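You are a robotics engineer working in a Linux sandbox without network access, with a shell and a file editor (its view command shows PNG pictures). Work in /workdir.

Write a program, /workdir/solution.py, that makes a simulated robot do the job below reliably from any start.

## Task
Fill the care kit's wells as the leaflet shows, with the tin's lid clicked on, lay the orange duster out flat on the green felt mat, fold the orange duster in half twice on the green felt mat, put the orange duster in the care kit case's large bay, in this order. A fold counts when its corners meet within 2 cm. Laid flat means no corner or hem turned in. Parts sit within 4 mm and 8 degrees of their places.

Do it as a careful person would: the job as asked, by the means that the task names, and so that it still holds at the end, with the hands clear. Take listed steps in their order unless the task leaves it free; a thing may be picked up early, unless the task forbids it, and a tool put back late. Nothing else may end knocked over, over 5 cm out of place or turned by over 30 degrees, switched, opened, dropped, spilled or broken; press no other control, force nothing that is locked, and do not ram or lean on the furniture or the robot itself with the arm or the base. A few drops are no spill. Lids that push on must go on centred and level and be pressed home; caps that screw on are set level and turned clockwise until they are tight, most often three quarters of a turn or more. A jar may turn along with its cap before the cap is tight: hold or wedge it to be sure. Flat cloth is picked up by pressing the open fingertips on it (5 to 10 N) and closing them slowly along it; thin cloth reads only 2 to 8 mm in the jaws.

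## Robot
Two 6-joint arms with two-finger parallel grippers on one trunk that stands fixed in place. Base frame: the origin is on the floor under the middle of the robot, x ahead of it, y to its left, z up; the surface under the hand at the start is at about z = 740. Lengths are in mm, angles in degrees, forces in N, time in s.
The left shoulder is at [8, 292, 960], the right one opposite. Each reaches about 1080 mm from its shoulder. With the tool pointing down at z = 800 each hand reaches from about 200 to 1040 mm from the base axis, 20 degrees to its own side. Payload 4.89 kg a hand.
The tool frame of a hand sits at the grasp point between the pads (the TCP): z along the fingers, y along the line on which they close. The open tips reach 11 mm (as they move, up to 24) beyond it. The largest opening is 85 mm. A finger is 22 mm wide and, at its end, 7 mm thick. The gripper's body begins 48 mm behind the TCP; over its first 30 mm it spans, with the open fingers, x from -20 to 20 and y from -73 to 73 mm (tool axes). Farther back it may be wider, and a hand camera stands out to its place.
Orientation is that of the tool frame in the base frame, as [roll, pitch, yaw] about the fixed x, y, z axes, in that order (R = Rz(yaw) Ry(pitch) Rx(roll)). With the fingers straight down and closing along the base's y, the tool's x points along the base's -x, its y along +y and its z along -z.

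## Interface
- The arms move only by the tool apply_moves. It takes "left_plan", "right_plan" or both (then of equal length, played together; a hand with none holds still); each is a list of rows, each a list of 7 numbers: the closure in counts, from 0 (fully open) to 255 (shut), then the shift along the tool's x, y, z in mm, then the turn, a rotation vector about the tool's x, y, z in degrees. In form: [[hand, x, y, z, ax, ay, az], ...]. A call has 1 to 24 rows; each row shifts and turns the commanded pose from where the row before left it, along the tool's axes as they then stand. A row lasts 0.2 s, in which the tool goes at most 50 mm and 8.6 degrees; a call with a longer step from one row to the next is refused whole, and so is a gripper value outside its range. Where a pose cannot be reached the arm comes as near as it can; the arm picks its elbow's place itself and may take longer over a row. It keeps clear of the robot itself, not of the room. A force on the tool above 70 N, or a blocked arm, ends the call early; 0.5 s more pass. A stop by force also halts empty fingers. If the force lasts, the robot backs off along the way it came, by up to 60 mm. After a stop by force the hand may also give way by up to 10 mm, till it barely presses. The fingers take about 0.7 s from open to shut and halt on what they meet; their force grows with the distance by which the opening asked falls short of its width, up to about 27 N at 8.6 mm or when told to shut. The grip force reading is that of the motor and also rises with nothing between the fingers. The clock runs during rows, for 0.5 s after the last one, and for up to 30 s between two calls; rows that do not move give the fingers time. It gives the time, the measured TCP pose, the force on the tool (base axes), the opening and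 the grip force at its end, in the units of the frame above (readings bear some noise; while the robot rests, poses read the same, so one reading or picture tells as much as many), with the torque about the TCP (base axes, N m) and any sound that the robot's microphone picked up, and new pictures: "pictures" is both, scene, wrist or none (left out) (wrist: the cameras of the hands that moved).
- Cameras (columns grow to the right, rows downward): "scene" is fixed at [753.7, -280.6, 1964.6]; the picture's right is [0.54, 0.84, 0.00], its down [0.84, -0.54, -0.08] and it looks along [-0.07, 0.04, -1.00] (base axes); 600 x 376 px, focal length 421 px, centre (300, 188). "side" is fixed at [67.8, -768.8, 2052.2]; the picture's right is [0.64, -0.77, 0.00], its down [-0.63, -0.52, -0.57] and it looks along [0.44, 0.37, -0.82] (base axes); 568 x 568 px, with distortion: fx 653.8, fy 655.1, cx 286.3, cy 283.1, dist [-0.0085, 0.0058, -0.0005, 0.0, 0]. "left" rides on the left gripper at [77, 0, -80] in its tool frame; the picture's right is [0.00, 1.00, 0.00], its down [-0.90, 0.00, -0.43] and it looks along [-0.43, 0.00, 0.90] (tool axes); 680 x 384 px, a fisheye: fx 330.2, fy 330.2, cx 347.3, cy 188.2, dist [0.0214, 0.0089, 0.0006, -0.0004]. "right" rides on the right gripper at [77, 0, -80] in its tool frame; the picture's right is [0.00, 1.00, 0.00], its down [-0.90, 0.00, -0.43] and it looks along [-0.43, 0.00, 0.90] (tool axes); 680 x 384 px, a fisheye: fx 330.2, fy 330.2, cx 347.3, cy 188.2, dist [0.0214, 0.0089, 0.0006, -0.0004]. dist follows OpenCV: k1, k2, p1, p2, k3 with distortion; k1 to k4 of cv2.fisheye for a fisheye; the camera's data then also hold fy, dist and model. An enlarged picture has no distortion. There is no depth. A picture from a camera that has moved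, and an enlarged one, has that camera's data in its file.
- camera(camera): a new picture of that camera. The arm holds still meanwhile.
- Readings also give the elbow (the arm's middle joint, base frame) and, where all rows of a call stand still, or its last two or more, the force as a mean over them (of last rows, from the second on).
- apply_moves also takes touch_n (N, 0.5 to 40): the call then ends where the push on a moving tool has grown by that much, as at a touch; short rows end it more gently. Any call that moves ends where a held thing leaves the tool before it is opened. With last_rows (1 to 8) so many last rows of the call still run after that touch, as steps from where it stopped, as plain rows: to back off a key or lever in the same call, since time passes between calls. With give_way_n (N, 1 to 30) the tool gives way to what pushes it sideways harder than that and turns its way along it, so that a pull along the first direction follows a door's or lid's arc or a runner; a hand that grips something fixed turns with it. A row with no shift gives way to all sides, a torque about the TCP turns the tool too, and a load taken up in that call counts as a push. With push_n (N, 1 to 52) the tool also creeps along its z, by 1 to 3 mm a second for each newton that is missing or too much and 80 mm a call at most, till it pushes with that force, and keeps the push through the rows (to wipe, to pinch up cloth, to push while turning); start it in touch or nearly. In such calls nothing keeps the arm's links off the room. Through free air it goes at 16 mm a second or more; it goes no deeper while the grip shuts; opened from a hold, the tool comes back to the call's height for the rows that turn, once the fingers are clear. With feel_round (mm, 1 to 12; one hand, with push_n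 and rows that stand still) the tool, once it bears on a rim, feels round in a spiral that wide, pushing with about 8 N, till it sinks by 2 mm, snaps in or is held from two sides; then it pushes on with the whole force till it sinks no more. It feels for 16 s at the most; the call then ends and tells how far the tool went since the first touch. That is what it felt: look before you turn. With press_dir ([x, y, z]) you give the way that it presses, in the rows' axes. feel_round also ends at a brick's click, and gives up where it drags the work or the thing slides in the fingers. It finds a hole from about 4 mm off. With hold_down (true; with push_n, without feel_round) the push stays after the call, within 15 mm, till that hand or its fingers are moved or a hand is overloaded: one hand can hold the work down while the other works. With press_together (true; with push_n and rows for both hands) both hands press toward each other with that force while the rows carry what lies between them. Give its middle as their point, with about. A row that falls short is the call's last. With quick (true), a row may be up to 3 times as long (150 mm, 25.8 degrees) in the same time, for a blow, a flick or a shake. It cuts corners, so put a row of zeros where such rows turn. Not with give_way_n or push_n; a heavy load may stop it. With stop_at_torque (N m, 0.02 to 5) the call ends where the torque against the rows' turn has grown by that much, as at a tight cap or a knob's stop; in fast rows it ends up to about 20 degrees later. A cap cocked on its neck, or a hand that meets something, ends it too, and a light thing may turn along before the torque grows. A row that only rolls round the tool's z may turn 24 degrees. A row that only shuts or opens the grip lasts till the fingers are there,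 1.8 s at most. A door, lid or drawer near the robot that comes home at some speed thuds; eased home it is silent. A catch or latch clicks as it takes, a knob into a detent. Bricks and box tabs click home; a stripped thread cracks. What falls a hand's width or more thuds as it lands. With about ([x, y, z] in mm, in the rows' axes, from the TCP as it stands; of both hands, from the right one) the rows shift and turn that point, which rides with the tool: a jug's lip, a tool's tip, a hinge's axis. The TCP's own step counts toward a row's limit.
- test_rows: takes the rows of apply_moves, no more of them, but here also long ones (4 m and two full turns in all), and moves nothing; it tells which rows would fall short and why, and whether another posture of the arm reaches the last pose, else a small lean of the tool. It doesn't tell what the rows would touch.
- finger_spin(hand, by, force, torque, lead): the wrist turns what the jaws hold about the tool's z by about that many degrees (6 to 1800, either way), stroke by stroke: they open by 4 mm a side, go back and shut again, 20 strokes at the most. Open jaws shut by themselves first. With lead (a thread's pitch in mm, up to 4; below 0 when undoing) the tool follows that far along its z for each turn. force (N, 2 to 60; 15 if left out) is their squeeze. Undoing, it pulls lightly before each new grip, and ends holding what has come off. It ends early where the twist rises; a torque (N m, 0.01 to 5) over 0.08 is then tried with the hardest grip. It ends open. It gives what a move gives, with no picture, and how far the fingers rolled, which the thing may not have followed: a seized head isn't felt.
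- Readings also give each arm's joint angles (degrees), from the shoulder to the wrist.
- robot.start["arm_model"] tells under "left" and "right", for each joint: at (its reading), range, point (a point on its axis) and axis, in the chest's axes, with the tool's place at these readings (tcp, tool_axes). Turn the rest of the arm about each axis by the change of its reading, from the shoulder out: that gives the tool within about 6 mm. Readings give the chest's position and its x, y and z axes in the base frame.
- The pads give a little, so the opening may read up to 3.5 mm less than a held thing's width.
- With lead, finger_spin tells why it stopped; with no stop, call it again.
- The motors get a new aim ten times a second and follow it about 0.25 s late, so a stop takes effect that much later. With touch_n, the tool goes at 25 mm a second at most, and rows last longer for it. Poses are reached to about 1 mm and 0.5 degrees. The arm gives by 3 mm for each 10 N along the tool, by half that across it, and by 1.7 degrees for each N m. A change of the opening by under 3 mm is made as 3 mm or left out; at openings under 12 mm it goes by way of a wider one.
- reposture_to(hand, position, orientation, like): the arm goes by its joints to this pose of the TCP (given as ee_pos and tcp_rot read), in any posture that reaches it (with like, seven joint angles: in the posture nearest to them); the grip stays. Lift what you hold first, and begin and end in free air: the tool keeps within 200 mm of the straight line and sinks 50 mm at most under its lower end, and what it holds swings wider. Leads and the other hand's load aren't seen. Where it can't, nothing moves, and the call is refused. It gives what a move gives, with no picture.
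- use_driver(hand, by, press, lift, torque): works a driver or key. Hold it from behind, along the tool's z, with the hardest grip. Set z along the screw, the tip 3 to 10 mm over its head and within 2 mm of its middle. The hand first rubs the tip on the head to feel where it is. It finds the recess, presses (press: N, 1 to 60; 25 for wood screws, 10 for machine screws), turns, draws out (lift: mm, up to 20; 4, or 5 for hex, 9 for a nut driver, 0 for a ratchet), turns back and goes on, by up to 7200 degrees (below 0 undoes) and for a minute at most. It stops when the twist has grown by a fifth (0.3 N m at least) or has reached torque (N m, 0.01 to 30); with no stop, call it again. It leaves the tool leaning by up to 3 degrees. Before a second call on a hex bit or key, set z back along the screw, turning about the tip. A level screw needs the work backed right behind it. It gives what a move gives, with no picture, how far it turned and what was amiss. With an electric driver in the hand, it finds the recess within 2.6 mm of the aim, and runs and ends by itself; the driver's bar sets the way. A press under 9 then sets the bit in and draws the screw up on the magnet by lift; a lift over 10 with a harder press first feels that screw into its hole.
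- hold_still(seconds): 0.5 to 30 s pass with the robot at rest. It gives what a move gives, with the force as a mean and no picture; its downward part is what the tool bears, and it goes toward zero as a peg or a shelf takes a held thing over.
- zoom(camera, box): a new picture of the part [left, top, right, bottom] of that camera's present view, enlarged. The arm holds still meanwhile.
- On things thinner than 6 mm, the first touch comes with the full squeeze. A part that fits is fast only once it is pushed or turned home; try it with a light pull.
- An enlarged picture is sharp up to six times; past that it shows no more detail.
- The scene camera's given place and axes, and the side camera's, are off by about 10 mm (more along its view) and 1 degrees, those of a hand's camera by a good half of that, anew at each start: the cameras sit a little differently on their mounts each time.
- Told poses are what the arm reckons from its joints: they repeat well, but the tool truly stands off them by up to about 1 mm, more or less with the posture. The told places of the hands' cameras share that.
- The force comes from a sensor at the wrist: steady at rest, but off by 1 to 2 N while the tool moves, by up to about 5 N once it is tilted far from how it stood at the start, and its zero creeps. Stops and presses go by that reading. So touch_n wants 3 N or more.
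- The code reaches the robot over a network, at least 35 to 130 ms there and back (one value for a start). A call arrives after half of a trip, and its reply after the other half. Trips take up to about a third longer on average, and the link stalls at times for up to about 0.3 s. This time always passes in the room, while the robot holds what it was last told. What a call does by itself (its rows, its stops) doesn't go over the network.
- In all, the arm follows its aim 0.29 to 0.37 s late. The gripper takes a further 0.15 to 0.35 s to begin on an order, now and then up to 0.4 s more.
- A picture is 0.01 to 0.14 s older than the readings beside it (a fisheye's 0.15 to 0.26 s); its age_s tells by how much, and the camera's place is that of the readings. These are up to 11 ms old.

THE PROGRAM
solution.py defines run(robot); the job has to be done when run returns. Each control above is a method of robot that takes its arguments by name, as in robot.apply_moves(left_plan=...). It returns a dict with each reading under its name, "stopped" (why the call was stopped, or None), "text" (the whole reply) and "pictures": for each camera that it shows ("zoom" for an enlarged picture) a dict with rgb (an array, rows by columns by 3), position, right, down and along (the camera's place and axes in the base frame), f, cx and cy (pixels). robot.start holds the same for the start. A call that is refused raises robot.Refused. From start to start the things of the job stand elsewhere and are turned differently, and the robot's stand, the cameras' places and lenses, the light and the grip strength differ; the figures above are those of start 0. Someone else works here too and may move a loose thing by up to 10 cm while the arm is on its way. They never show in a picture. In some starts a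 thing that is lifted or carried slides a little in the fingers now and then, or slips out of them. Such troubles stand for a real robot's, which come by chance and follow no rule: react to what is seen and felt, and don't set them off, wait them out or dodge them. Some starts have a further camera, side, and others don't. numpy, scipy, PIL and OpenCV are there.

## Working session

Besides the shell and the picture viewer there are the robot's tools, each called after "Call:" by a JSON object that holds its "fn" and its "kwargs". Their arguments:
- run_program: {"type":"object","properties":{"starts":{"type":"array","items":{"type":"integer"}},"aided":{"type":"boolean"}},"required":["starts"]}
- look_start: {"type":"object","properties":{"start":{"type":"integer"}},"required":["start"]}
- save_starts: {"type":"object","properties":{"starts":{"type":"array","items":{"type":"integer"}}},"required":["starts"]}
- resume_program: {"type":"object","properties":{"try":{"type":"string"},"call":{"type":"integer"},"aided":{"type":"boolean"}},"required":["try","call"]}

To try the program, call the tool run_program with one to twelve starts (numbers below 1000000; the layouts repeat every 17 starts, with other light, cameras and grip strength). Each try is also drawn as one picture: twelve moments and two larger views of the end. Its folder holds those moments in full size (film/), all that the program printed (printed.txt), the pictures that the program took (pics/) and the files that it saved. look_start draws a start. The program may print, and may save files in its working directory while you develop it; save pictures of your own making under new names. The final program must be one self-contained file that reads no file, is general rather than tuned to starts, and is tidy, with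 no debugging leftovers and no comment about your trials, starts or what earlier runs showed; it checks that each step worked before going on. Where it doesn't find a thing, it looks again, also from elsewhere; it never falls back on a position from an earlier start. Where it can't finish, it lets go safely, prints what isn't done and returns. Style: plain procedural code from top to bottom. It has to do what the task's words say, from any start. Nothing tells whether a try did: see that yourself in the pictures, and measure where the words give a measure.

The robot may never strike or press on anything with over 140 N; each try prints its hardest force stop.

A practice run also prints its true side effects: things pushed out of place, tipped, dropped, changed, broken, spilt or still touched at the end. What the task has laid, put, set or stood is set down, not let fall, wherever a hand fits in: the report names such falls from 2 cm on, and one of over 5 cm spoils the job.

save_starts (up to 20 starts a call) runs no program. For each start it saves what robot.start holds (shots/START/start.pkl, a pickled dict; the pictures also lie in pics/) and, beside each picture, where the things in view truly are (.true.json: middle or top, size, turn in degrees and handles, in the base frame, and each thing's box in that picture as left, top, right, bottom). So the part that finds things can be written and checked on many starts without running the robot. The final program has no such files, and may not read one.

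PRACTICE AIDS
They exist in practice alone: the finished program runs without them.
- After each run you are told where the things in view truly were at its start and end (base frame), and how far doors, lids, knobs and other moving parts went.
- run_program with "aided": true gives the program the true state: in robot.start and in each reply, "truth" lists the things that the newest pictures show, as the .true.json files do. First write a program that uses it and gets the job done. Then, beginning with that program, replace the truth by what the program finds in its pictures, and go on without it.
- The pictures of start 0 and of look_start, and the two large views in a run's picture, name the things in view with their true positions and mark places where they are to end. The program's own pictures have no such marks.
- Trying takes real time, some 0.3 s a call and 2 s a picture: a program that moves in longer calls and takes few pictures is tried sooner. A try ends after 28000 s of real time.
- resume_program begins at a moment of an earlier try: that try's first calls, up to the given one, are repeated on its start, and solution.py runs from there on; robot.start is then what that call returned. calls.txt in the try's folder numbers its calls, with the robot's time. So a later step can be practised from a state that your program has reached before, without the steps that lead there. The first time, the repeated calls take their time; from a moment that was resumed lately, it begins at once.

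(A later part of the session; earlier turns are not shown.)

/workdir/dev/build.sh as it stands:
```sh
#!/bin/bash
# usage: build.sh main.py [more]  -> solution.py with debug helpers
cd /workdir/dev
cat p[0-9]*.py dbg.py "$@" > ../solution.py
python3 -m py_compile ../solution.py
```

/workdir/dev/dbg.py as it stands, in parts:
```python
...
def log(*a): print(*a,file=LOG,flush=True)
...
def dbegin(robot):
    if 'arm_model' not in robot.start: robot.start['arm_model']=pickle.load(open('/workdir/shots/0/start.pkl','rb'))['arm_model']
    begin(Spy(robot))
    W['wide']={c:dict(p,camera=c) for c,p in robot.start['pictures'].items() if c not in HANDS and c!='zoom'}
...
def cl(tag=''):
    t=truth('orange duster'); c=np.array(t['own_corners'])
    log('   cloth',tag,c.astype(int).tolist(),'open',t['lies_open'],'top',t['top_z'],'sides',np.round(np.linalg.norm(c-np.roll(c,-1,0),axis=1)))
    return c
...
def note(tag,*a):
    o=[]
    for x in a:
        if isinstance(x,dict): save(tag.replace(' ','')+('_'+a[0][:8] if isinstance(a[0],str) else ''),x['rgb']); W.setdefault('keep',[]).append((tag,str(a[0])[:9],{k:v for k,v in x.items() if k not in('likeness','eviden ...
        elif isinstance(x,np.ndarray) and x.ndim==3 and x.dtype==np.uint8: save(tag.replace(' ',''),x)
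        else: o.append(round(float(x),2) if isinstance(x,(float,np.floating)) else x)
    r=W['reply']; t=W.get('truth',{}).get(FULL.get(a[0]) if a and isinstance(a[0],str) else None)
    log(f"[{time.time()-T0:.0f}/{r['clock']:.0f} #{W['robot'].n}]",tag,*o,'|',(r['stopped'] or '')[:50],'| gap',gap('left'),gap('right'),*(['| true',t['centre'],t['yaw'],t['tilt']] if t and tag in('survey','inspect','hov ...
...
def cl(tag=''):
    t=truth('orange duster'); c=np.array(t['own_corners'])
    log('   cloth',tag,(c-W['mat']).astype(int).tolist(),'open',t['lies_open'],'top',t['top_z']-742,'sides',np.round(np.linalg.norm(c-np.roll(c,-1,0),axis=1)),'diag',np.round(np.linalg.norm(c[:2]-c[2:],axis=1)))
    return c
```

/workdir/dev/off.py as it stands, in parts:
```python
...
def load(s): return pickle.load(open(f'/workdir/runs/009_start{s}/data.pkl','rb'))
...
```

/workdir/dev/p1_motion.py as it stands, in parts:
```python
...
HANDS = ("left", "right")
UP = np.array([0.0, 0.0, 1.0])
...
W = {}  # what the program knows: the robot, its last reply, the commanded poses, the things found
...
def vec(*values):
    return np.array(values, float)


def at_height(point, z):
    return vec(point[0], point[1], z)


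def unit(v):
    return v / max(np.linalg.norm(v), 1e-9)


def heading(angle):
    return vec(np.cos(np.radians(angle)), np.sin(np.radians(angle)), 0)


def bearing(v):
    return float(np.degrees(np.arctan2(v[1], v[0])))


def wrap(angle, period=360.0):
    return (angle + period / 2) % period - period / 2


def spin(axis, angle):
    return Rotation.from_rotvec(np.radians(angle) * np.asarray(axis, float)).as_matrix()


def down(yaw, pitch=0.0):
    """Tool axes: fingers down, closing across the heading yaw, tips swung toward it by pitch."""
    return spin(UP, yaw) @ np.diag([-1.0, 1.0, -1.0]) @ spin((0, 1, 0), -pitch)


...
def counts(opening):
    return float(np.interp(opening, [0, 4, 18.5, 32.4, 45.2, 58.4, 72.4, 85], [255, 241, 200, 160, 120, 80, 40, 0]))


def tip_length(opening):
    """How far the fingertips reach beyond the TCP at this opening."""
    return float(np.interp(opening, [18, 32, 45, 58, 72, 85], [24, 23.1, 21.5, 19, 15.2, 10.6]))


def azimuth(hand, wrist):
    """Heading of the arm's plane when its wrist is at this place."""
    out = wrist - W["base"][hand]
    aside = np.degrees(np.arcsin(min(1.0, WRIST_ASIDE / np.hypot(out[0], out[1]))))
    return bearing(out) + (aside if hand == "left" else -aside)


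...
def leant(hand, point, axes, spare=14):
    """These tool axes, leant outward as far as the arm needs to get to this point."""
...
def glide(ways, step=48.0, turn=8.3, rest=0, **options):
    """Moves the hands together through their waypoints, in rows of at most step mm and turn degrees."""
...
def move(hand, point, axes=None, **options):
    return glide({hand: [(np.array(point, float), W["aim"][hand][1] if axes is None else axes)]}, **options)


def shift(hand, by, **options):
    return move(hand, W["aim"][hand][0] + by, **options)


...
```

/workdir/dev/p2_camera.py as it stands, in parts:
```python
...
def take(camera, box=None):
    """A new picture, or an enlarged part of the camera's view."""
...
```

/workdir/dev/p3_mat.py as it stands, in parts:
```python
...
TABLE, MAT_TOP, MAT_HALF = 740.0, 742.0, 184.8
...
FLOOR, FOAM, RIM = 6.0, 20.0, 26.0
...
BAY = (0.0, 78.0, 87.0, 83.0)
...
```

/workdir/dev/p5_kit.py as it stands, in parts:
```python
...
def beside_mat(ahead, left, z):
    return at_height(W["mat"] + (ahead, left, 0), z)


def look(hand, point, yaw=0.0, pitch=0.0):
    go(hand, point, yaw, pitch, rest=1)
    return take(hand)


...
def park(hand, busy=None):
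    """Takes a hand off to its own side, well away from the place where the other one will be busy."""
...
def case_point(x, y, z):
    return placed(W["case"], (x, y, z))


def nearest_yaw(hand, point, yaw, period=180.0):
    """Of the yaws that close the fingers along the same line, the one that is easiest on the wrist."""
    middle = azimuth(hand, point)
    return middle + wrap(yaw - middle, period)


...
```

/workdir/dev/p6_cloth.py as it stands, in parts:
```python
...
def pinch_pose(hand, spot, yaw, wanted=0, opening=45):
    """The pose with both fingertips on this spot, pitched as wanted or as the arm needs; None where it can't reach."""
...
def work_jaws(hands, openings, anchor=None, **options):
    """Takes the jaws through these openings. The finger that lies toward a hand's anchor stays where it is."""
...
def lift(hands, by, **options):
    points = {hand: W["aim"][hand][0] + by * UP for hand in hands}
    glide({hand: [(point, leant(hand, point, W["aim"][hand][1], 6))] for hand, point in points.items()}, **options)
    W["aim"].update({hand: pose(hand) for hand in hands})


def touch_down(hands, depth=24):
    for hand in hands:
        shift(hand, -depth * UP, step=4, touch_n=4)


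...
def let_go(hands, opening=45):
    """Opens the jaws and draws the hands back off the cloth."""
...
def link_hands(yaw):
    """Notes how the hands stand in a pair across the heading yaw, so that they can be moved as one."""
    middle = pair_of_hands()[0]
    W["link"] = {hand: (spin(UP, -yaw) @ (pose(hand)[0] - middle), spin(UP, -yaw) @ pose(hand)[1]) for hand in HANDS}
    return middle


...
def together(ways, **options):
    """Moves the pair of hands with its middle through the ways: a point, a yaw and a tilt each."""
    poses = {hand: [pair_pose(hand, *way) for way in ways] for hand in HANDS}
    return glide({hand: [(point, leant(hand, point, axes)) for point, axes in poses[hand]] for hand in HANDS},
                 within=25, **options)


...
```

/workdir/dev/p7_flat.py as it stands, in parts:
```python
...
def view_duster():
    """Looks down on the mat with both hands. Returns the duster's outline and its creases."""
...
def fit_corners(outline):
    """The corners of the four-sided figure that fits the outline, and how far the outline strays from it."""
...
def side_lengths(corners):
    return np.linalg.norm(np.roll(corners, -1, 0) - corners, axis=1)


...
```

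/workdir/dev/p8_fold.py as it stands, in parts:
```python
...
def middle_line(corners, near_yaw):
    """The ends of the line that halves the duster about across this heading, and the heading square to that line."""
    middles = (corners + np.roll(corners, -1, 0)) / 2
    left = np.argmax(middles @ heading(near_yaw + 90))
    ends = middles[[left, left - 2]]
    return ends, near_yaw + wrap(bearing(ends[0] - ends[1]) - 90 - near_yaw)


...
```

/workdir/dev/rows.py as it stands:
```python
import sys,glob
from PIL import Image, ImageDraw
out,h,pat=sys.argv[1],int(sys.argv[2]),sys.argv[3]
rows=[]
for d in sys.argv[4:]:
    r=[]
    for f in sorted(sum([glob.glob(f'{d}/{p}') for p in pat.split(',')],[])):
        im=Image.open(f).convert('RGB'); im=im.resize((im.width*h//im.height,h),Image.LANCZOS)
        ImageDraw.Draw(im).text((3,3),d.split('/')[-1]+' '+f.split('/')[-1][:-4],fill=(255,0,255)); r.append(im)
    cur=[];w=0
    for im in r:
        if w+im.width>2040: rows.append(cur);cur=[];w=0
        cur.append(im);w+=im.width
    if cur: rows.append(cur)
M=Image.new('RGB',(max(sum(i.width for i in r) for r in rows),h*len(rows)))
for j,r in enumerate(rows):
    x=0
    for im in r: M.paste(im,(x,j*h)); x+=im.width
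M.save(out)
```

```bash
cd /workdir; cat runs/024_start2/log.txt; ls runs/024_start2 runs/024_start2/film; cat dev/p3_mat.py | head -90; python3 dev/rows.py pics/a.png 300 'd*.png' runs/024_start2; cat shots/0/pics/*scene*.true.json | python3 -c "
import json,sys
d=json.load(sys.stdin)
for t in (d if isinstance(d,list) else d.get('things',d)):
    if 'duster' in t['name'] or 'case' in t['name']: print(t)"
```

```text
wall 22:02:55
   cloth  [[-5, 147, 1], [-4, 145, 3], [-57, -120, 7], [-48, -119, 1]] open 0.51 top 10.0 sides [  3. 271.  11. 270.] diag [273. 269.]
[6/210 #4] begin [135.  275.5 136.1 274.9] 5.68 |  | gap 85.1 85.1
[14/215 #7] edge | stopped in row 6 (right hand): the force on the to | gap 45.2 42.4
[29/218 #10] shut |  | gap 45.2 3.6
[92/232 #16] up |  | gap 2.5 3.6
[112/236 #17] SHORT left [-156.4  -55.9  157.5] [ 1.2 40.4  0.5] 4.89  |  | gap 2.5 3.6
[116/236 #19] hang |  | gap 2.5 3.6
[147/240 #22] laid |  | gap 2.5 3.6
   cloth  [[-13, -20, 1], [-12, -14, 1], [2, -23, 6], [6, -13, 1]] open 0.25 top 42.0 sides [ 6. 18. 12. 21.] diag [17. 19.]
[173/249 #28] fold2 [137.3 151.  121.9 131.5] 19.03 |  | gap 84.7 85.1
[184/256 #32] edge [-82.3  77.   24.4] | stopped in row 6 (right hand): the force on the to | gap 84.7 40.5
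[198/258 #34] edge shut |  | gap 84.7 4.4
[230/266 #37] packet |  | gap 84.7 2.9
[278/276 #40] over bay |  | gap 84.7 2.5
[312/280 #42] in bay |  | gap 84.7 2.5
[330/288 #46] bay |  | gap 84.7 23.9
   cloth end [[-15, -275, 5], [-52, -296, 6], [-21, -248, 16], [-10, -276, 5]] open 0.25 top 32.0 sides [43. 58. 32.  5.] diag [30. 47.]
wall 22:08:23
runs/024_start2:
calls.txt
d01_top.png
d02_edge.png
d03_shut.png
d04_shut.png
d05_up.png
d06_up.png
d07_hang.png
d08_hang.png
d09_laid.png
d10_laid.png
d11_top.png
d12_edge.png
d13_edgeshut.png
d14_packet.png
d15_overbay.png
d16_inbay.png
d17_bay.png
film
film.png
log.txt
pics
printed.txt
solution.py
views.pkl

runs/024_start2/film:
00_206s.png
01_218s.png
02_218s.png
03_230s.png
04_230s.png
05_243s.png
06_243s.png
07_258s.png
08_258s.png
09_276s.png
10_276s.png
11_288s.png


# ---------------------------------------------------------------- seeing the mat and the case

TABLE, MAT_TOP, MAT_HALF = 740.0, 742.0, 184.8
# The case in its own axes: x across it, y from the wells toward the large bay, z up from its underside.
FLOOR, FOAM, RIM = 6.0, 20.0, 26.0
CASE = (0.0, 0.0, 95.0, 169.0)
INSERT = (0.0, -87.7, 88.0, 74.9)
BAY = (0.0, 78.0, 87.0, 83.0)
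WELLS = {"tin": (-52.6, -124.4, 27, 27), "brush": (37.0, -132.8, 41, 16.5), "slicker": (34.3, -86.9, 43, 12),
         "eraser": (22.5, -40.3, 10, 20), "dauber": (65.2, -39.4, 15.4, 15.4), "dye": (-19.3, -40.9, 14.4, 14.4),
         "oil": (-64.3, -54.7, 16.9, 16.9)}


def colours(picture):
    """The picture with its colour cast and exposure evened out, so that the table is mid grey."""
    gain = W["gain"].get(picture["camera"], np.ones(3) / 255)
    return cv2.GaussianBlur(picture["rgb"].astype(np.float32), (3, 3), 0.6) * gain.astype(np.float32)


def greenness(rgb):
    return (rgb[..., 1] - np.maximum(rgb[..., 0], rgb[..., 2])) / (rgb[..., 1] + 0.05)


def placed(place, points):
    """Points of a thing in the base frame; its place is x, y, z and yaw."""
    return place[:3] + np.asarray(points, float) @ spin(UP, place[3]).T


def rectangle(box, z, spacing):
    """Points along the sides of a level rectangle (middle x, y and half sizes), and the outward direction at each."""
    points, outward = [], []
    for side in range(4):
        out, across = heading(90 * side), heading(90 * side + 90)
        depth, length = box[2 + side % 2], box[3 - side % 2] - 3
        for place in np.linspace(-length, length, int(2 * length / spacing) + 2):
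            points.append(vec(box[0], box[1], z) + depth * out + place * across)
            outward.append(out)
    return np.array(points), np.array(outward)


def outlines(thing, picture):
    """A thing's edges in its own axes, their outward directions, and a picture that gets darker across them."""
    rgb = colours(picture)
    if thing == "mat":
        return [(*rectangle((0, 0, MAT_HALF, MAT_HALF), 0, 6), 2 * np.maximum(-0.02, greenness(rgb)) * rgb[..., 1])]
    eye = (picture["position"] - W["case"][:3]) @ spin(UP, W["case"][3])
    wells = [rectangle(box, FOAM, 4) for name, box in WELLS.items() if name not in W["filled"]]
    points, outward = rectangle(INSERT, RIM, 4)
    behind_rim = np.sum((eye - points) * outward, 1) > -10
    inner = [np.vstack(both) for both in zip((points[behind_rim], outward[behind_rim]), *wells)]
    points, outward = rectangle(CASE, RIM, 6)
    over_rim = np.sum((eye - points) * outward, 1) < 0
    return [(*inner, -np.log(rgb[..., 0] + 0.03)), (points[over_rim], outward[over_rim], 2 * np.minimum(0.2, rgb[..., 0] - rgb[..., 2]))]


def find_edges(picture, feature, points, outward, reach):
    """Where the feature falls most steeply across an outline: which points, their pixels and normals."""
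    middle = project(picture, points)
    tangent = project(picture, points + np.cross(UP, outward)) - middle
    normal = tangent[:, ::-1] * (1, -1) / np.maximum(np.linalg.norm(tangent, axis=1, keepdims=True), 1e-9)
    normal *= np.sign(np.sum(normal * (project(picture, points + outward) - middle), 1, keepdims=True))
    steps = np.arange(-reach - 2, reach + 2.1, 0.5)
    pixels = middle[:, None] + steps[:, None] * normal[:, None]
    profile = sample(feature, pixels)
    fall = profile[:, :-6] - profile[:, 6:]
    rows, best = np.arange(len(points)), fall[:, 1:-1].argmax(1) + 1
    before, peak, after = (fall[rows, best + k] for k in (-1, 0, 1))
    place = steps[best + 3] + 0.25 * (after - before) / np.maximum(2 * peak - before - after, 1e-6)
    good = (peak > 0.08) & (peak >= np.maximum(before, after)) & in_view(picture, pixels[rows, best + 3])
    return good, (middle + place[:, None] * normal)[good], normal[good]


def fit_outlines(sights, reaches, remount=False):
    """Fits the places of the mat and the case, and on request the camera's mount, to their edges.

    A sight is a thing's name and a picture. Returns the share of the edges in view that fit."""
    hand = sights[0][1]["camera"]
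    start = np.concatenate([W["mount"].get(hand, np.zeros(6)), W["mat place"], W["case"]])
    spread = np.concatenate([vec(8, 8, 8, 1, 1, 1) * remount, (30, 30, 0, 2), (4, 4, 0.5 * remount, 2)])
    slots = {"mat": slice(6, 10), "case": slice(10, 14)}
    models = [(slots[thing], picture, *outline) for thing, picture in sights for outline in outlines(thing, picture)]

    def misses(change):
        values = start + change * spread
        return np.concatenate([change] + [
            np.sum((project(picture, placed(values[slot], points[good]), values[:6]) - pixels) * normal, 1)
            for (slot, picture, points, _, _), (good, pixels, normal) in zip(models, edges)])

{'name': 'care kit case', 'centre': [669.0, -566.0, 753.0], 'size': [190.0, 338.0, 26.0], 'yaw': -158.0, 'tilt': 0, 'foot_top_z': [740.0, 766.0], 'box': [141, 189, 266, 326]}
{'name': 'orange duster', 'centre': [583.0, -67.0, 758.0], 'corners': [[488.0, -51.0, 741.0], [631.0, -148.0, 757.0], [666.0, -10.0, 760.0], [502.0, 25.0, 749.0]], 'top_z': 802.0, 'own_corners': [[502.0, 25.0, 749.0], [565.0, -72.0, 744.0], [556.0, -124.0, 743.0], [638.0, 12.0, 742.0]], 'lies_open': 0.27, 'box': [311, 97, 365, 165]}
{'name': "care kit case's large bay", 'top': [698.0, -639.0, 746.0], 'size': [174.0, 166.0], 'yaw': -158.0}
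```

View /workdir/pics/a.png

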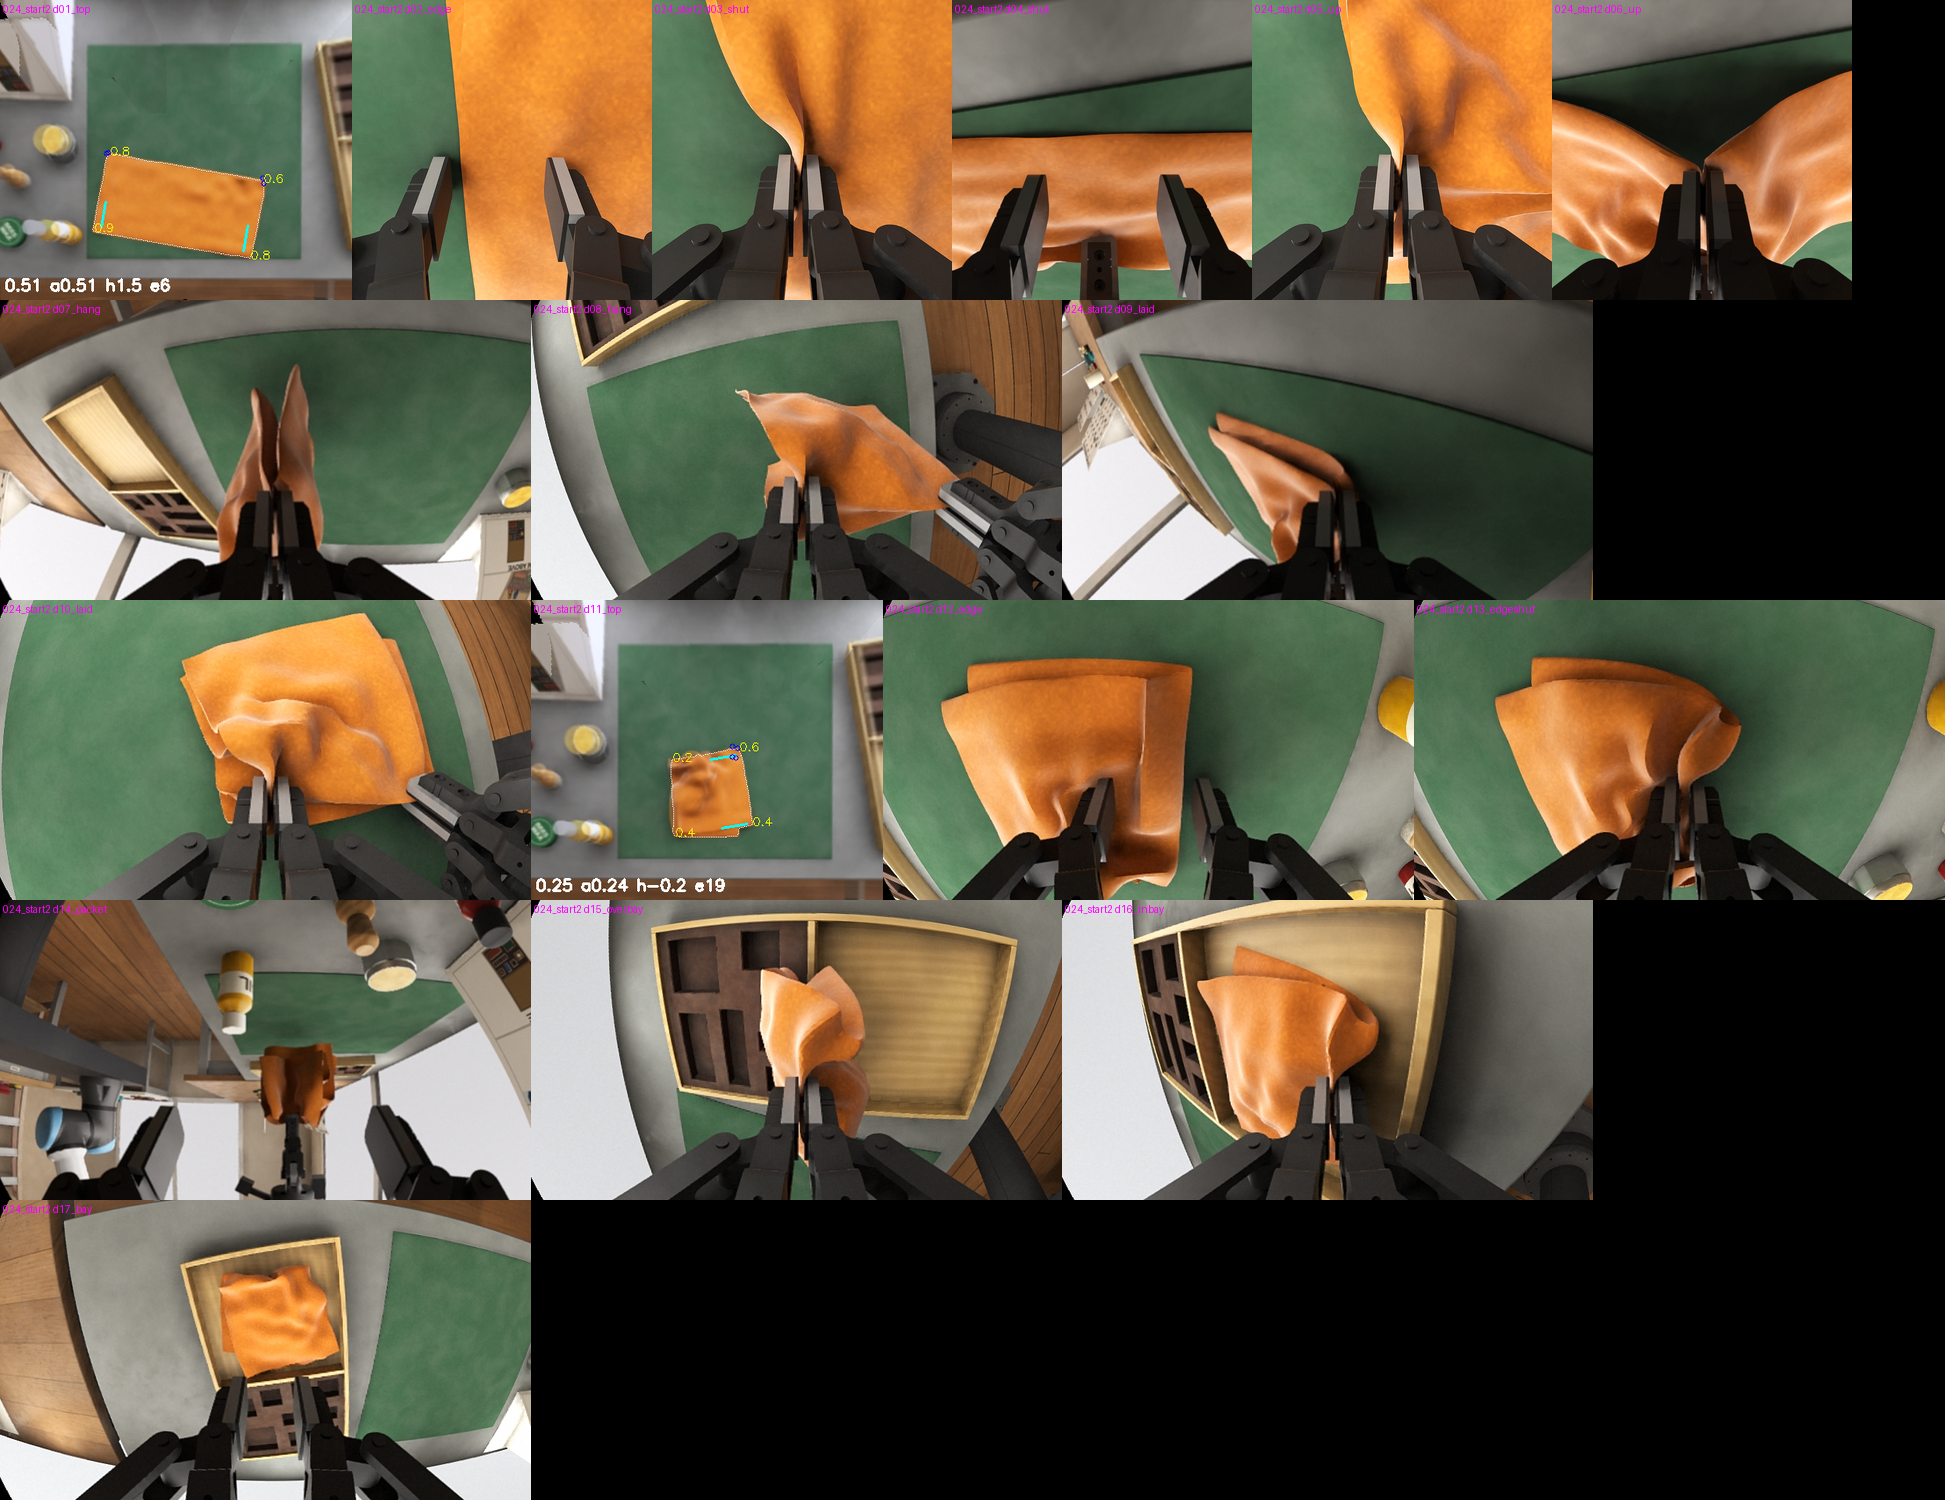

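```bash
cd /workdir/dev; cat > y6.py <<'EOF'
FROM='020_start2'; OP=34; OP2=40; TILT=40
def crop(h): return take(h,[170,60,530,340])
def shape(tag):
    outline,_=view_duster(); corners,astray=fit_corners(outline); note(tag,side_lengths(corners),astray); return corners
def edge_of(corners,toward):
    middles=(corners+np.roll(corners,-1,0))/2; k=np.argmax(middles@toward)
    return middles[k],unit(np.cross(corners[(k+1)%4]-corners[k],UP)),middles[k-2]
def catch(hand,edge,out,opening,yaw):
    W['grip'][hand]=counts(opening)
    axes=spin(np.cross(UP,out),2)@down(yaw)
    point=at_height(edge-(opening/2-6)*out,MAT_TOP+3)-tip_length(opening)*axes[:,2]
    glide({hand:[(point+u*UP,axes) for u in (120,50,14)]})
    touch_down([hand]); note('edge',crop(hand))
    work_jaws([hand],(opening,opening,*np.linspace(opening,14,5),0,0,0,0),{hand:-out},push_n=9)
    note('shut',crop(hand))
    lift([hand],8,step=4)
def tips_at(hand,tips,yaw,toward,tilt):
    axes=leant(hand,tips+24*UP,spin(np.cross(UP,toward),-tilt)@down(yaw)); return tips-24*axes[:,2],axes
def fold_over(corners):
    edge,out,goal=edge_of(corners,heading(90)); hand='right'
    park('left'); yaw=nearest_yaw(hand,edge,bearing(out)+90)
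    catch(hand,edge,out,OP,yaw)
    d=OP-6; L=np.linalg.norm(goal-edge); u=unit(goal-edge); r=L/2-d
    st=lambda a,z,t: tips_at(hand,at_height(edge+a*u,MAT_TOP+z),yaw,-u,t)
    glide({hand:[st(d+0.35*r,0.6*r,0),st(L/2,0.92*r,10)]},step=15,rest=1); note('top',take(hand))
    glide({hand:[st(L/2+0.6*r,0.6*r,30),st(L-d-8,22,TILT),st(L-d-4,12,TILT)]},step=12,rest=1); note('laid',take(hand))
    let_go([hand],20); note('left',take(hand))
    return u
def to_bay(corners,u):
    edge,out,_=edge_of(corners,u); hand='right'
    bay=case_point(*BAY[:2],FLOOR)
    course=min(W["case"][3]+vec(0,90,180),key=lambda c: heading(c)@(bay-W["base"]["right"]))
    turn=90 if heading(course+90)@heading(W["case"][3]+90)<0 else -90
    yaws=[azimuth(hand,p)+wrap(t+turn-azimuth(hand,p)) for p,t in ((edge,bearing(out)),(bay,course))]
    park('left'); catch(hand,edge,out,OP2,yaws[0]); d=OP2-6
    st=lambda a,z,t: tips_at(hand,at_height(edge-a*out,MAT_TOP+z),yaws[0],-out,t)
    glide({hand:[st(d+25,60,0),st(130,125,0),st(130,200,0)]},step=15,rest=1); note('hang',take(hand))
    c=heading(course); sb=lambda a,z,t: tips_at(hand,bay+a*c+z*UP,yaws[1],-c,t)
    glide({hand:[sb(-66,200,0),sb(-66,125,5)]},step=30,rest=3); note('over',take(hand))
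    glide({hand:[sb(-62,100,10),sb(0,62,28),sb(68-d-4,24,TILT),sb(68-d,14,TILT)]},step=12,rest=1); note('inbay',take(hand))
    let_go([hand],22); note('bay',look(hand,at_height(bay-(30,0,0),950)))
def run(robot):
    dbegin(robot); log('wall',time.strftime('%X'))
    try:
        W.update(pickle.load(open(f'/workdir/runs/{FROM}/views.pkl','rb'))[-1]['W']); W['missed']=[]
        corners=shape('begin'); u=fold_over(corners); corners=shape('fold2')
        if side_lengths(corners).max()<175: to_bay(corners,u); cl('end')
    except Exception:
        import traceback; log(traceback.format_exc())
    log('wall',time.strftime('%X'))
EOF
./build.sh y6.py
```

```text
(no output)
```

Call:
{"fn": "resume_program", "kwargs": {"try": "022_start2", "call": 108, "aided": true}}

```text
start 2: the program ran to its end; ended at 271 s after 39 calls; force stops 0; side effects: none; picture: runs/025_start2/film.png
truly, at the start (base frame, mm): care kit case middle [733.0, -458.0, 753.0], turned 100.0 degrees; beeswax tin middle [724.0, 96.0, 755.0], turned -99.0 degrees; buffing brush middle [666.0, 419.0, 755.0], turned -101.0 degrees; leather oil bottle middle [575.0, 79.0, 778.0], turned 21.0 degrees; leather dye bottle middle [731.0, 216.0, 774.0], turned 112.0 degrees; wool dauber middle [668.0, 167.0, 766.0], turned -107.0 degrees; edge slicker middle [546.0, 371.0, 754.0], turned 119.0 degrees; suede eraser middle [636.0, 263.0, 757.0], turned 163.0 degrees; beeswax tin lid middle [580.0, 184.0, 744.0], turned -143.0 degrees; orange duster middle [633.0, 24.0, 759.0], its own corners [[569.0, 42.0, 743.0], [619.0, 11.0, 744.0], [628.0, -45.0, 748.0], [617.0, 138.0, 741.0]], 27% lying open; green felt mat top [720.0, -130.0, 742.0], turned -90.0 degrees; care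 kit case's large bay top [656.0, -471.0, 746.0], turned 100.0 degrees
truly, at the end (base frame, mm): care kit case middle [733.0, -458.0, 753.0], turned 100.0 degrees; beeswax tin middle [724.0, 96.0, 755.0], turned -99.0 degrees; buffing brush middle [666.0, 419.0, 755.0], turned -101.0 degrees; leather oil bottle middle [575.0, 79.0, 778.0], turned 21.0 degrees; leather dye bottle middle [731.0, 216.0, 774.0], turned 112.0 degrees; wool dauber middle [668.0, 167.0, 766.0], turned -107.0 degrees; edge slicker middle [546.0, 371.0, 754.0], turned 119.0 degrees; suede eraser middle [636.0, 263.0, 757.0], turned 163.0 degrees; beeswax tin lid middle [580.0, 184.0, 744.0], turned -143.0 degrees; orange duster middle [670.0, -468.0, 759.0], its own corners [[601.0, -522.0, 748.0], [617.0, -479.0, 751.0], [655.0, -526.0, 752.0], [642.0, -506.0, 747.0]], 23% lying open; green felt mat top [720.0, -130.0, 742.0], turned -90.0 degrees; care kit case's large bay top [656.0, -471.0, 746.0], turned 100.0 degrees; kit leaflet middle [907.0, 290.0, 873.0], turned -92.0 degrees
```

```bash
cd /workdir; d=$(ls -d runs/* | tail -1); cat $d/log.txt | cut -c1-200; python3 dev/rows.py pics/a.png 250 'd*.png' $d
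```

```text
wall 22:12:28
   cloth  [[-5, 147, 1], [-4, 145, 3], [-57, -120, 7], [-48, -119, 1]] open 0.51 top 10.0 sides [  3. 271.  11. 270.] diag [273. 269.]
[7/210 #4] begin [135.  275.5 136.1 274.9] 5.68 |  | gap 85.1 85.1
[21/217 #8] edge | stopped in row 6 (right hand): the force on the to | gap 85.1 33.2
[34/220 #10] shut |  | gap 85.1 2.9
[54/224 #13] top |  | gap 85.1 2.9
[71/228 #15] laid |  | gap 85.1 2.9
[83/231 #18] left |  | gap 85.1 19.6
   cloth  [[-72, -114, 10], [-115, -96, 3], [-55, -118, 7], [-48, -119, 1]] open 0.26 top 28.0 sides [47. 64.  9. 26.] diag [18. 71.]
[89/236 #22] fold2 [134.2 130.  137.  137.4] 5.51 |  | gap 85.1 85.1
[105/245 #26] edge | stopped in row 6 (right hand): the force on the to | gap 85.1 40.1
[122/248 #28] shut |  | gap 85.1 2.9
[147/254 #31] hang |  | gap 85.1 2.9
[167/258 #33] over |  | gap 85.1 2.9
[189/263 #35] inbay |  | gap 85.1 2.9
[204/270 #39] bay |  | gap 85.1 21.7
   cloth end [[-119, -392, 6], [-103, -349, 9], [-65, -396, 10], [-78, -376, 5]] open 0.23 top 38.0 sides [46. 60. 24. 44.] diag [54. 37.]
wall 22:15:51
```

View /workdir/pics/a.png

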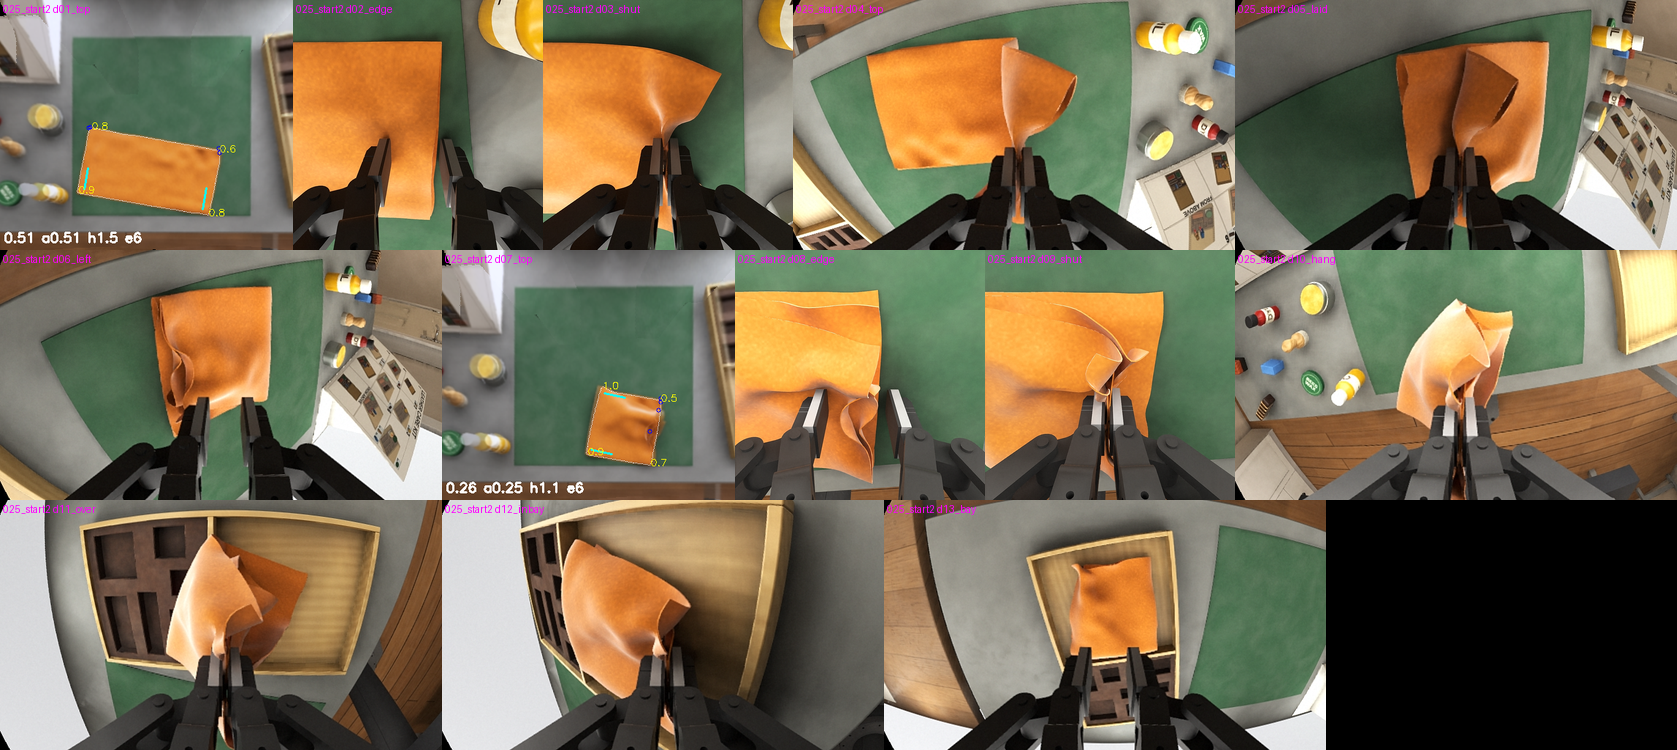

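```bash
cd /workdir/dev; python3 - <<'EOF'
s=open('y6.py').read()
head=s[:s.index('def fold_over')]
open('y7.py','w').write(head+'''
def lay(yaw,end,lay_yaw):
    middle=link_hands(yaw)
    def stage(back,z,tilt): return at_height(end+back*heading(lay_yaw),z),lay_yaw,tilt
    together([(at_height(middle,810),yaw,0),(at_height(middle,905),yaw,0),stage(180,900,15)],step=20,rest=3)
    note("hang",take("left"),take("right"))
    together([stage(155,872,20),stage(40,785,35),stage(0,772,35)],step=15,rest=1)
    note("laid",take("left"),take("right"))
    let_go(HANDS,20)
def fold2(corners):
    ends,yaw=middle_line(corners,82); out=-heading(yaw+90); op=OP
    axes=spin(np.cross(UP,out),2)@down(yaw)
    point=at_height(ends[1]-(op/2-6)*out,MAT_TOP+3)-tip_length(op)*axes[:,2]
    lp,la,_=pinch_pose('left',ends[0]+12*out,yaw-90,20)
    W['grip'].update(left=counts(45),right=counts(op))
    glide({'right':[(point+u*UP+d*out,axes) for u,d in ((130,30),(60,0),(12,0))],'left':[(lp+u*UP-d*out,la) for u,d in ((130,30),(60,0),(12,0))]})
    touch_down(['right'])
    work_jaws(['right'],(op,op,*np.linspace(op,14,5),0,0,0,0),{'right':-out},push_n=9)
    touch_down(['left']); work_jaws(['left'],(45,*np.linspace(45,14,5),0,0,0,0),push_n=7)
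    glide({h:[(W['aim'][h][0]+u*UP,W['aim'][h][1])] for h,u in zip(HANDS,(15,36))},step=6); note('tent',crop('right'),crop('left'))
    work_jaws(['right'],np.linspace(0,50,5),{'right':-out})
    rp,ra,_=pinch_pose('right',ends[1]-20*out,yaw+90,6,60)
    shift('right',30*UP); W['grip']['right']=counts(60)
    glide({'right':[(rp+65*UP,ra)]},rest=1); note('tent2',crop('right'))
    move('right',rp+8*UP,step=10); note('straddle',crop('right'))
    work_jaws(['right'],(60,*np.linspace(60,14,5),0,0,0,0)); note('regrip',crop('right'))
    shift('right',(W['aim']['left'][0][2]-W['aim']['right'][0][2])*UP)
    lay(yaw,beside_mat(-140,0,0),LAY)
def to_bay(corners):
    hand='right'; k=np.argmax(corners@heading(LAY+135)); out=unit(corners[k]-corners[k-2]); tip=corners[k]
    bay=case_point(*BAY[:2],FLOOR)
    course=min(W["case"][3]+vec(45,135),key=lambda c: heading(c)@(bay-W["base"]["right"]))
    turn=90
    turn=min((90,-90),key=lambda turn: max(abs(wrap(t+turn-azimuth(hand,p))) for p,t in ((tip,bearing(out)),(bay,course))))
    yaws=[azimuth(hand,p)+wrap(t+turn-azimuth(hand,p)) for p,t in ((tip,bearing(out)),(bay,course))]
    park('left'); catch(hand,tip-3*out,out,OP2,yaws[0]); d=OP2-3
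    st=lambda a,z,t: tips_at(hand,at_height(tip-a*out,MAT_TOP+z),yaws[0],-out,t)
    glide({hand:[st(d+25,60,0),st(150,170,0),st(150,250,0)]},step=15,rest=1); note('hang',take(hand))
    c=heading(course); sb=lambda a,z,t: tips_at(hand,bay+a*c+z*UP,yaws[1],-c,t)
    glide({hand:[sb(-98,250,0),sb(-98,165,5)]},step=30,rest=3); note('over',take(hand))
    glide({hand:[sb(-92,140,10),sb(0,75,25),sb(97-d-8,26,35),sb(97-d,14,35)]},step=12,rest=1); note('inbay',take(hand))
    let_go([hand],22); note('bay',look(hand,at_height(bay-(30,0,0),950)))
LAY=20
def run(robot):
    dbegin(robot); log('wall',time.strftime('%X'))
    try:
        W.update(pickle.load(open(f'/workdir/runs/{FROM}/views.pkl','rb'))[-1]['W']); W['missed']=[]
        corners=shape('begin'); fold2(corners); corners=shape('fold2')
        if side_lengths(corners).max()<175: to_bay(corners); cl('end')
    except Exception:
        import traceback; log(traceback.format_exc())
    log('wall',time.strftime('%X'))
''')
EOF
./build.sh y7.py
```

```text
(no output)
```

Call:
{"fn": "resume_program", "kwargs": {"try": "022_start2", "call": 108, "aided": true}}

```text
start 2: the program ran to its end; ended at 305 s after 50 calls; force stops 0; side effects: none; picture: runs/026_start2/film.png
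truly, at the start (base frame, mm): care kit case middle [733.0, -458.0, 753.0], turned 100.0 degrees; beeswax tin middle [724.0, 96.0, 755.0], turned -99.0 degrees; buffing brush middle [666.0, 419.0, 755.0], turned -101.0 degrees; leather oil bottle middle [575.0, 79.0, 778.0], turned 21.0 degrees; leather dye bottle middle [731.0, 216.0, 774.0], turned 112.0 degrees; wool dauber middle [668.0, 167.0, 766.0], turned -107.0 degrees; edge slicker middle [546.0, 371.0, 754.0], turned 119.0 degrees; suede eraser middle [636.0, 263.0, 757.0], turned 163.0 degrees; beeswax tin lid middle [580.0, 184.0, 744.0], turned -143.0 degrees; orange duster middle [633.0, 24.0, 759.0], its own corners [[569.0, 42.0, 743.0], [619.0, 11.0, 744.0], [628.0, -45.0, 748.0], [617.0, 138.0, 741.0]], 27% lying open; green felt mat top [720.0, -130.0, 742.0], turned -90.0 degrees; care kit case's large bay top [656.0, -471.0, 746.0], turned 100.0 degrees
truly, at the end (base frame, mm): care kit case middle [733.0, -458.0, 753.0], turned 100.0 degrees; beeswax tin middle [724.0, 96.0, 755.0], turned -99.0 degrees; buffing brush middle [666.0, 419.0, 755.0], turned -101.0 degrees; leather oil bottle middle [575.0, 79.0, 778.0], turned 21.0 degrees; leather dye bottle middle [731.0, 216.0, 774.0], turned 112.0 degrees; wool dauber middle [668.0, 167.0, 766.0], turned -107.0 degrees; edge slicker middle [546.0, 371.0, 754.0], turned 119.0 degrees; suede eraser middle [636.0, 263.0, 757.0], turned 163.0 degrees; beeswax tin lid middle [580.0, 184.0, 744.0], turned -143.0 degrees; orange duster middle [634.0, -479.0, 755.0], its own corners [[704.0, -511.0, 748.0], [696.0, -523.0, 752.0], [675.0, -568.0, 773.0], [684.0, -557.0, 767.0]], 27% lying open; green felt mat top [720.0, -130.0, 742.0],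 turned -90.0 degrees; care kit case's large bay top [656.0, -471.0, 746.0], turned 100.0 degrees; kit leaflet middle [907.0, 290.0, 873.0], turned -92.0 degrees
```

```bash
cd /workdir; d=$(ls -d runs/* | tail -1); cat $d/log.txt | cut -c1-200; python3 dev/rows.py pics/a.png 250 'd*.png' $d
```

```text
wall 22:19:32
   cloth  [[-5, 147, 1], [-4, 145, 3], [-57, -120, 7], [-48, -119, 1]] open 0.51 top 10.0 sides [  3. 271.  11. 270.] diag [273. 269.]
[8/210 #4] begin [134.6 275.6 136.1 274.7] 5.65 |  | gap 85.1 85.1
[76/225 #12] tent |  | gap 1.5 2.5
[113/232 #16] tent2 |  | gap 1.5 60.0
[130/234 #18] straddle |  | gap 1.5 60.4
[229/248 #20] regrip |  | gap 1.5 4.4
[276/253 #24] hang |  | gap 1.5 3.6
[315/258 #27] laid |  | gap 1.5 3.6
   cloth  [[-1, -6, 4], [-12, -25, 6], [-12, -41, 1], [-6, -40, 3]] open 0.25 top 33.0 sides [22. 17.  6. 34.] diag [37. 16.]
[361/272 #33] fold2 [127.6 143.1 155.6 111.5] 14.87 |  | gap 85.1 85.1
[378/278 #37] edge | stopped in row 6 (right hand): the force on the to | gap 85.1 39.5
[402/282 #39] shut |  | gap 85.1 3.2
[444/288 #42] hang |  | gap 85.1 3.2
[474/293 #44] over |  | gap 85.1 3.2
[517/299 #46] inbay |  | gap 85.1 3.2
[542/305 #50] bay |  | gap 85.1 22.0
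   cloth end [[-16, -381, 6], [-24, -393, 10], [-45, -438, 31], [-36, -427, 25]] open 0.27 top 39.0 sides [15. 54. 15. 54.] diag [69. 39.]
wall 22:28:33
```

View /workdir/pics/a.png

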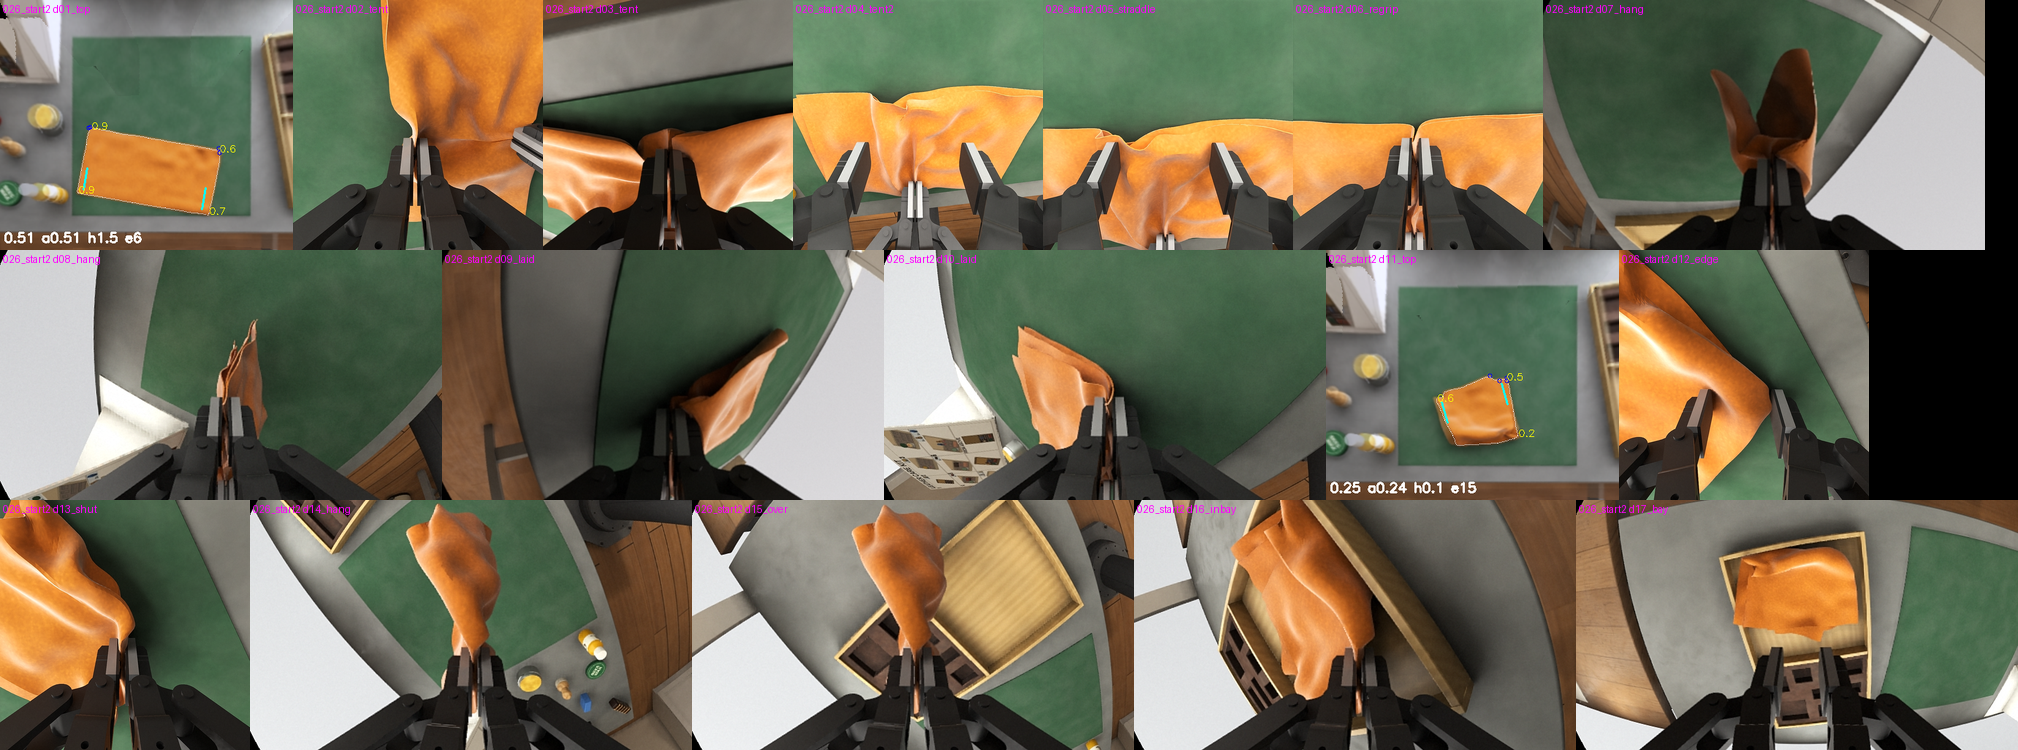

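```bash
cd /workdir; python3 dev/rows.py pics/a.png 420 'd03*.png,d07*.png,d09*.png,d11*.png,d12*.png,d17*.png' runs/026_start2; cat runs/026_start2/calls.txt | sed -n '108,140p' | cut -c1-160
```

```text
108 206.2 s camera
109 207.8 s apply_moves
110 209.5 s apply_moves
111 209.6 s camera
112 209.6 s camera
113 213.2 s apply_moves
114 214.8 s apply_moves
115 217.5 s apply_moves
116 219.2 s apply_moves
117 223.5 s apply_moves
118 225.3 s apply_moves
119 225.4 s zoom
120 225.4 s zoom
121 227.5 s apply_moves
122 228.4 s apply_moves
123 231.5 s apply_moves
124 231.5 s zoom
125 233.7 s apply_moves
126 233.7 s zoom
127 247.5 s apply_moves
128 247.6 s zoom
129 248.8 s apply_moves
130 253.2 s apply_moves
131 253.4 s camera
132 253.5 s camera
133 257.9 s apply_moves
134 257.9 s camera
135 258.0 s camera
136 264.5 s apply_moves
137 266.0 s apply_moves
138 267.9 s apply_moves
139 271.6 s apply_moves
140 271.6 s camera
```

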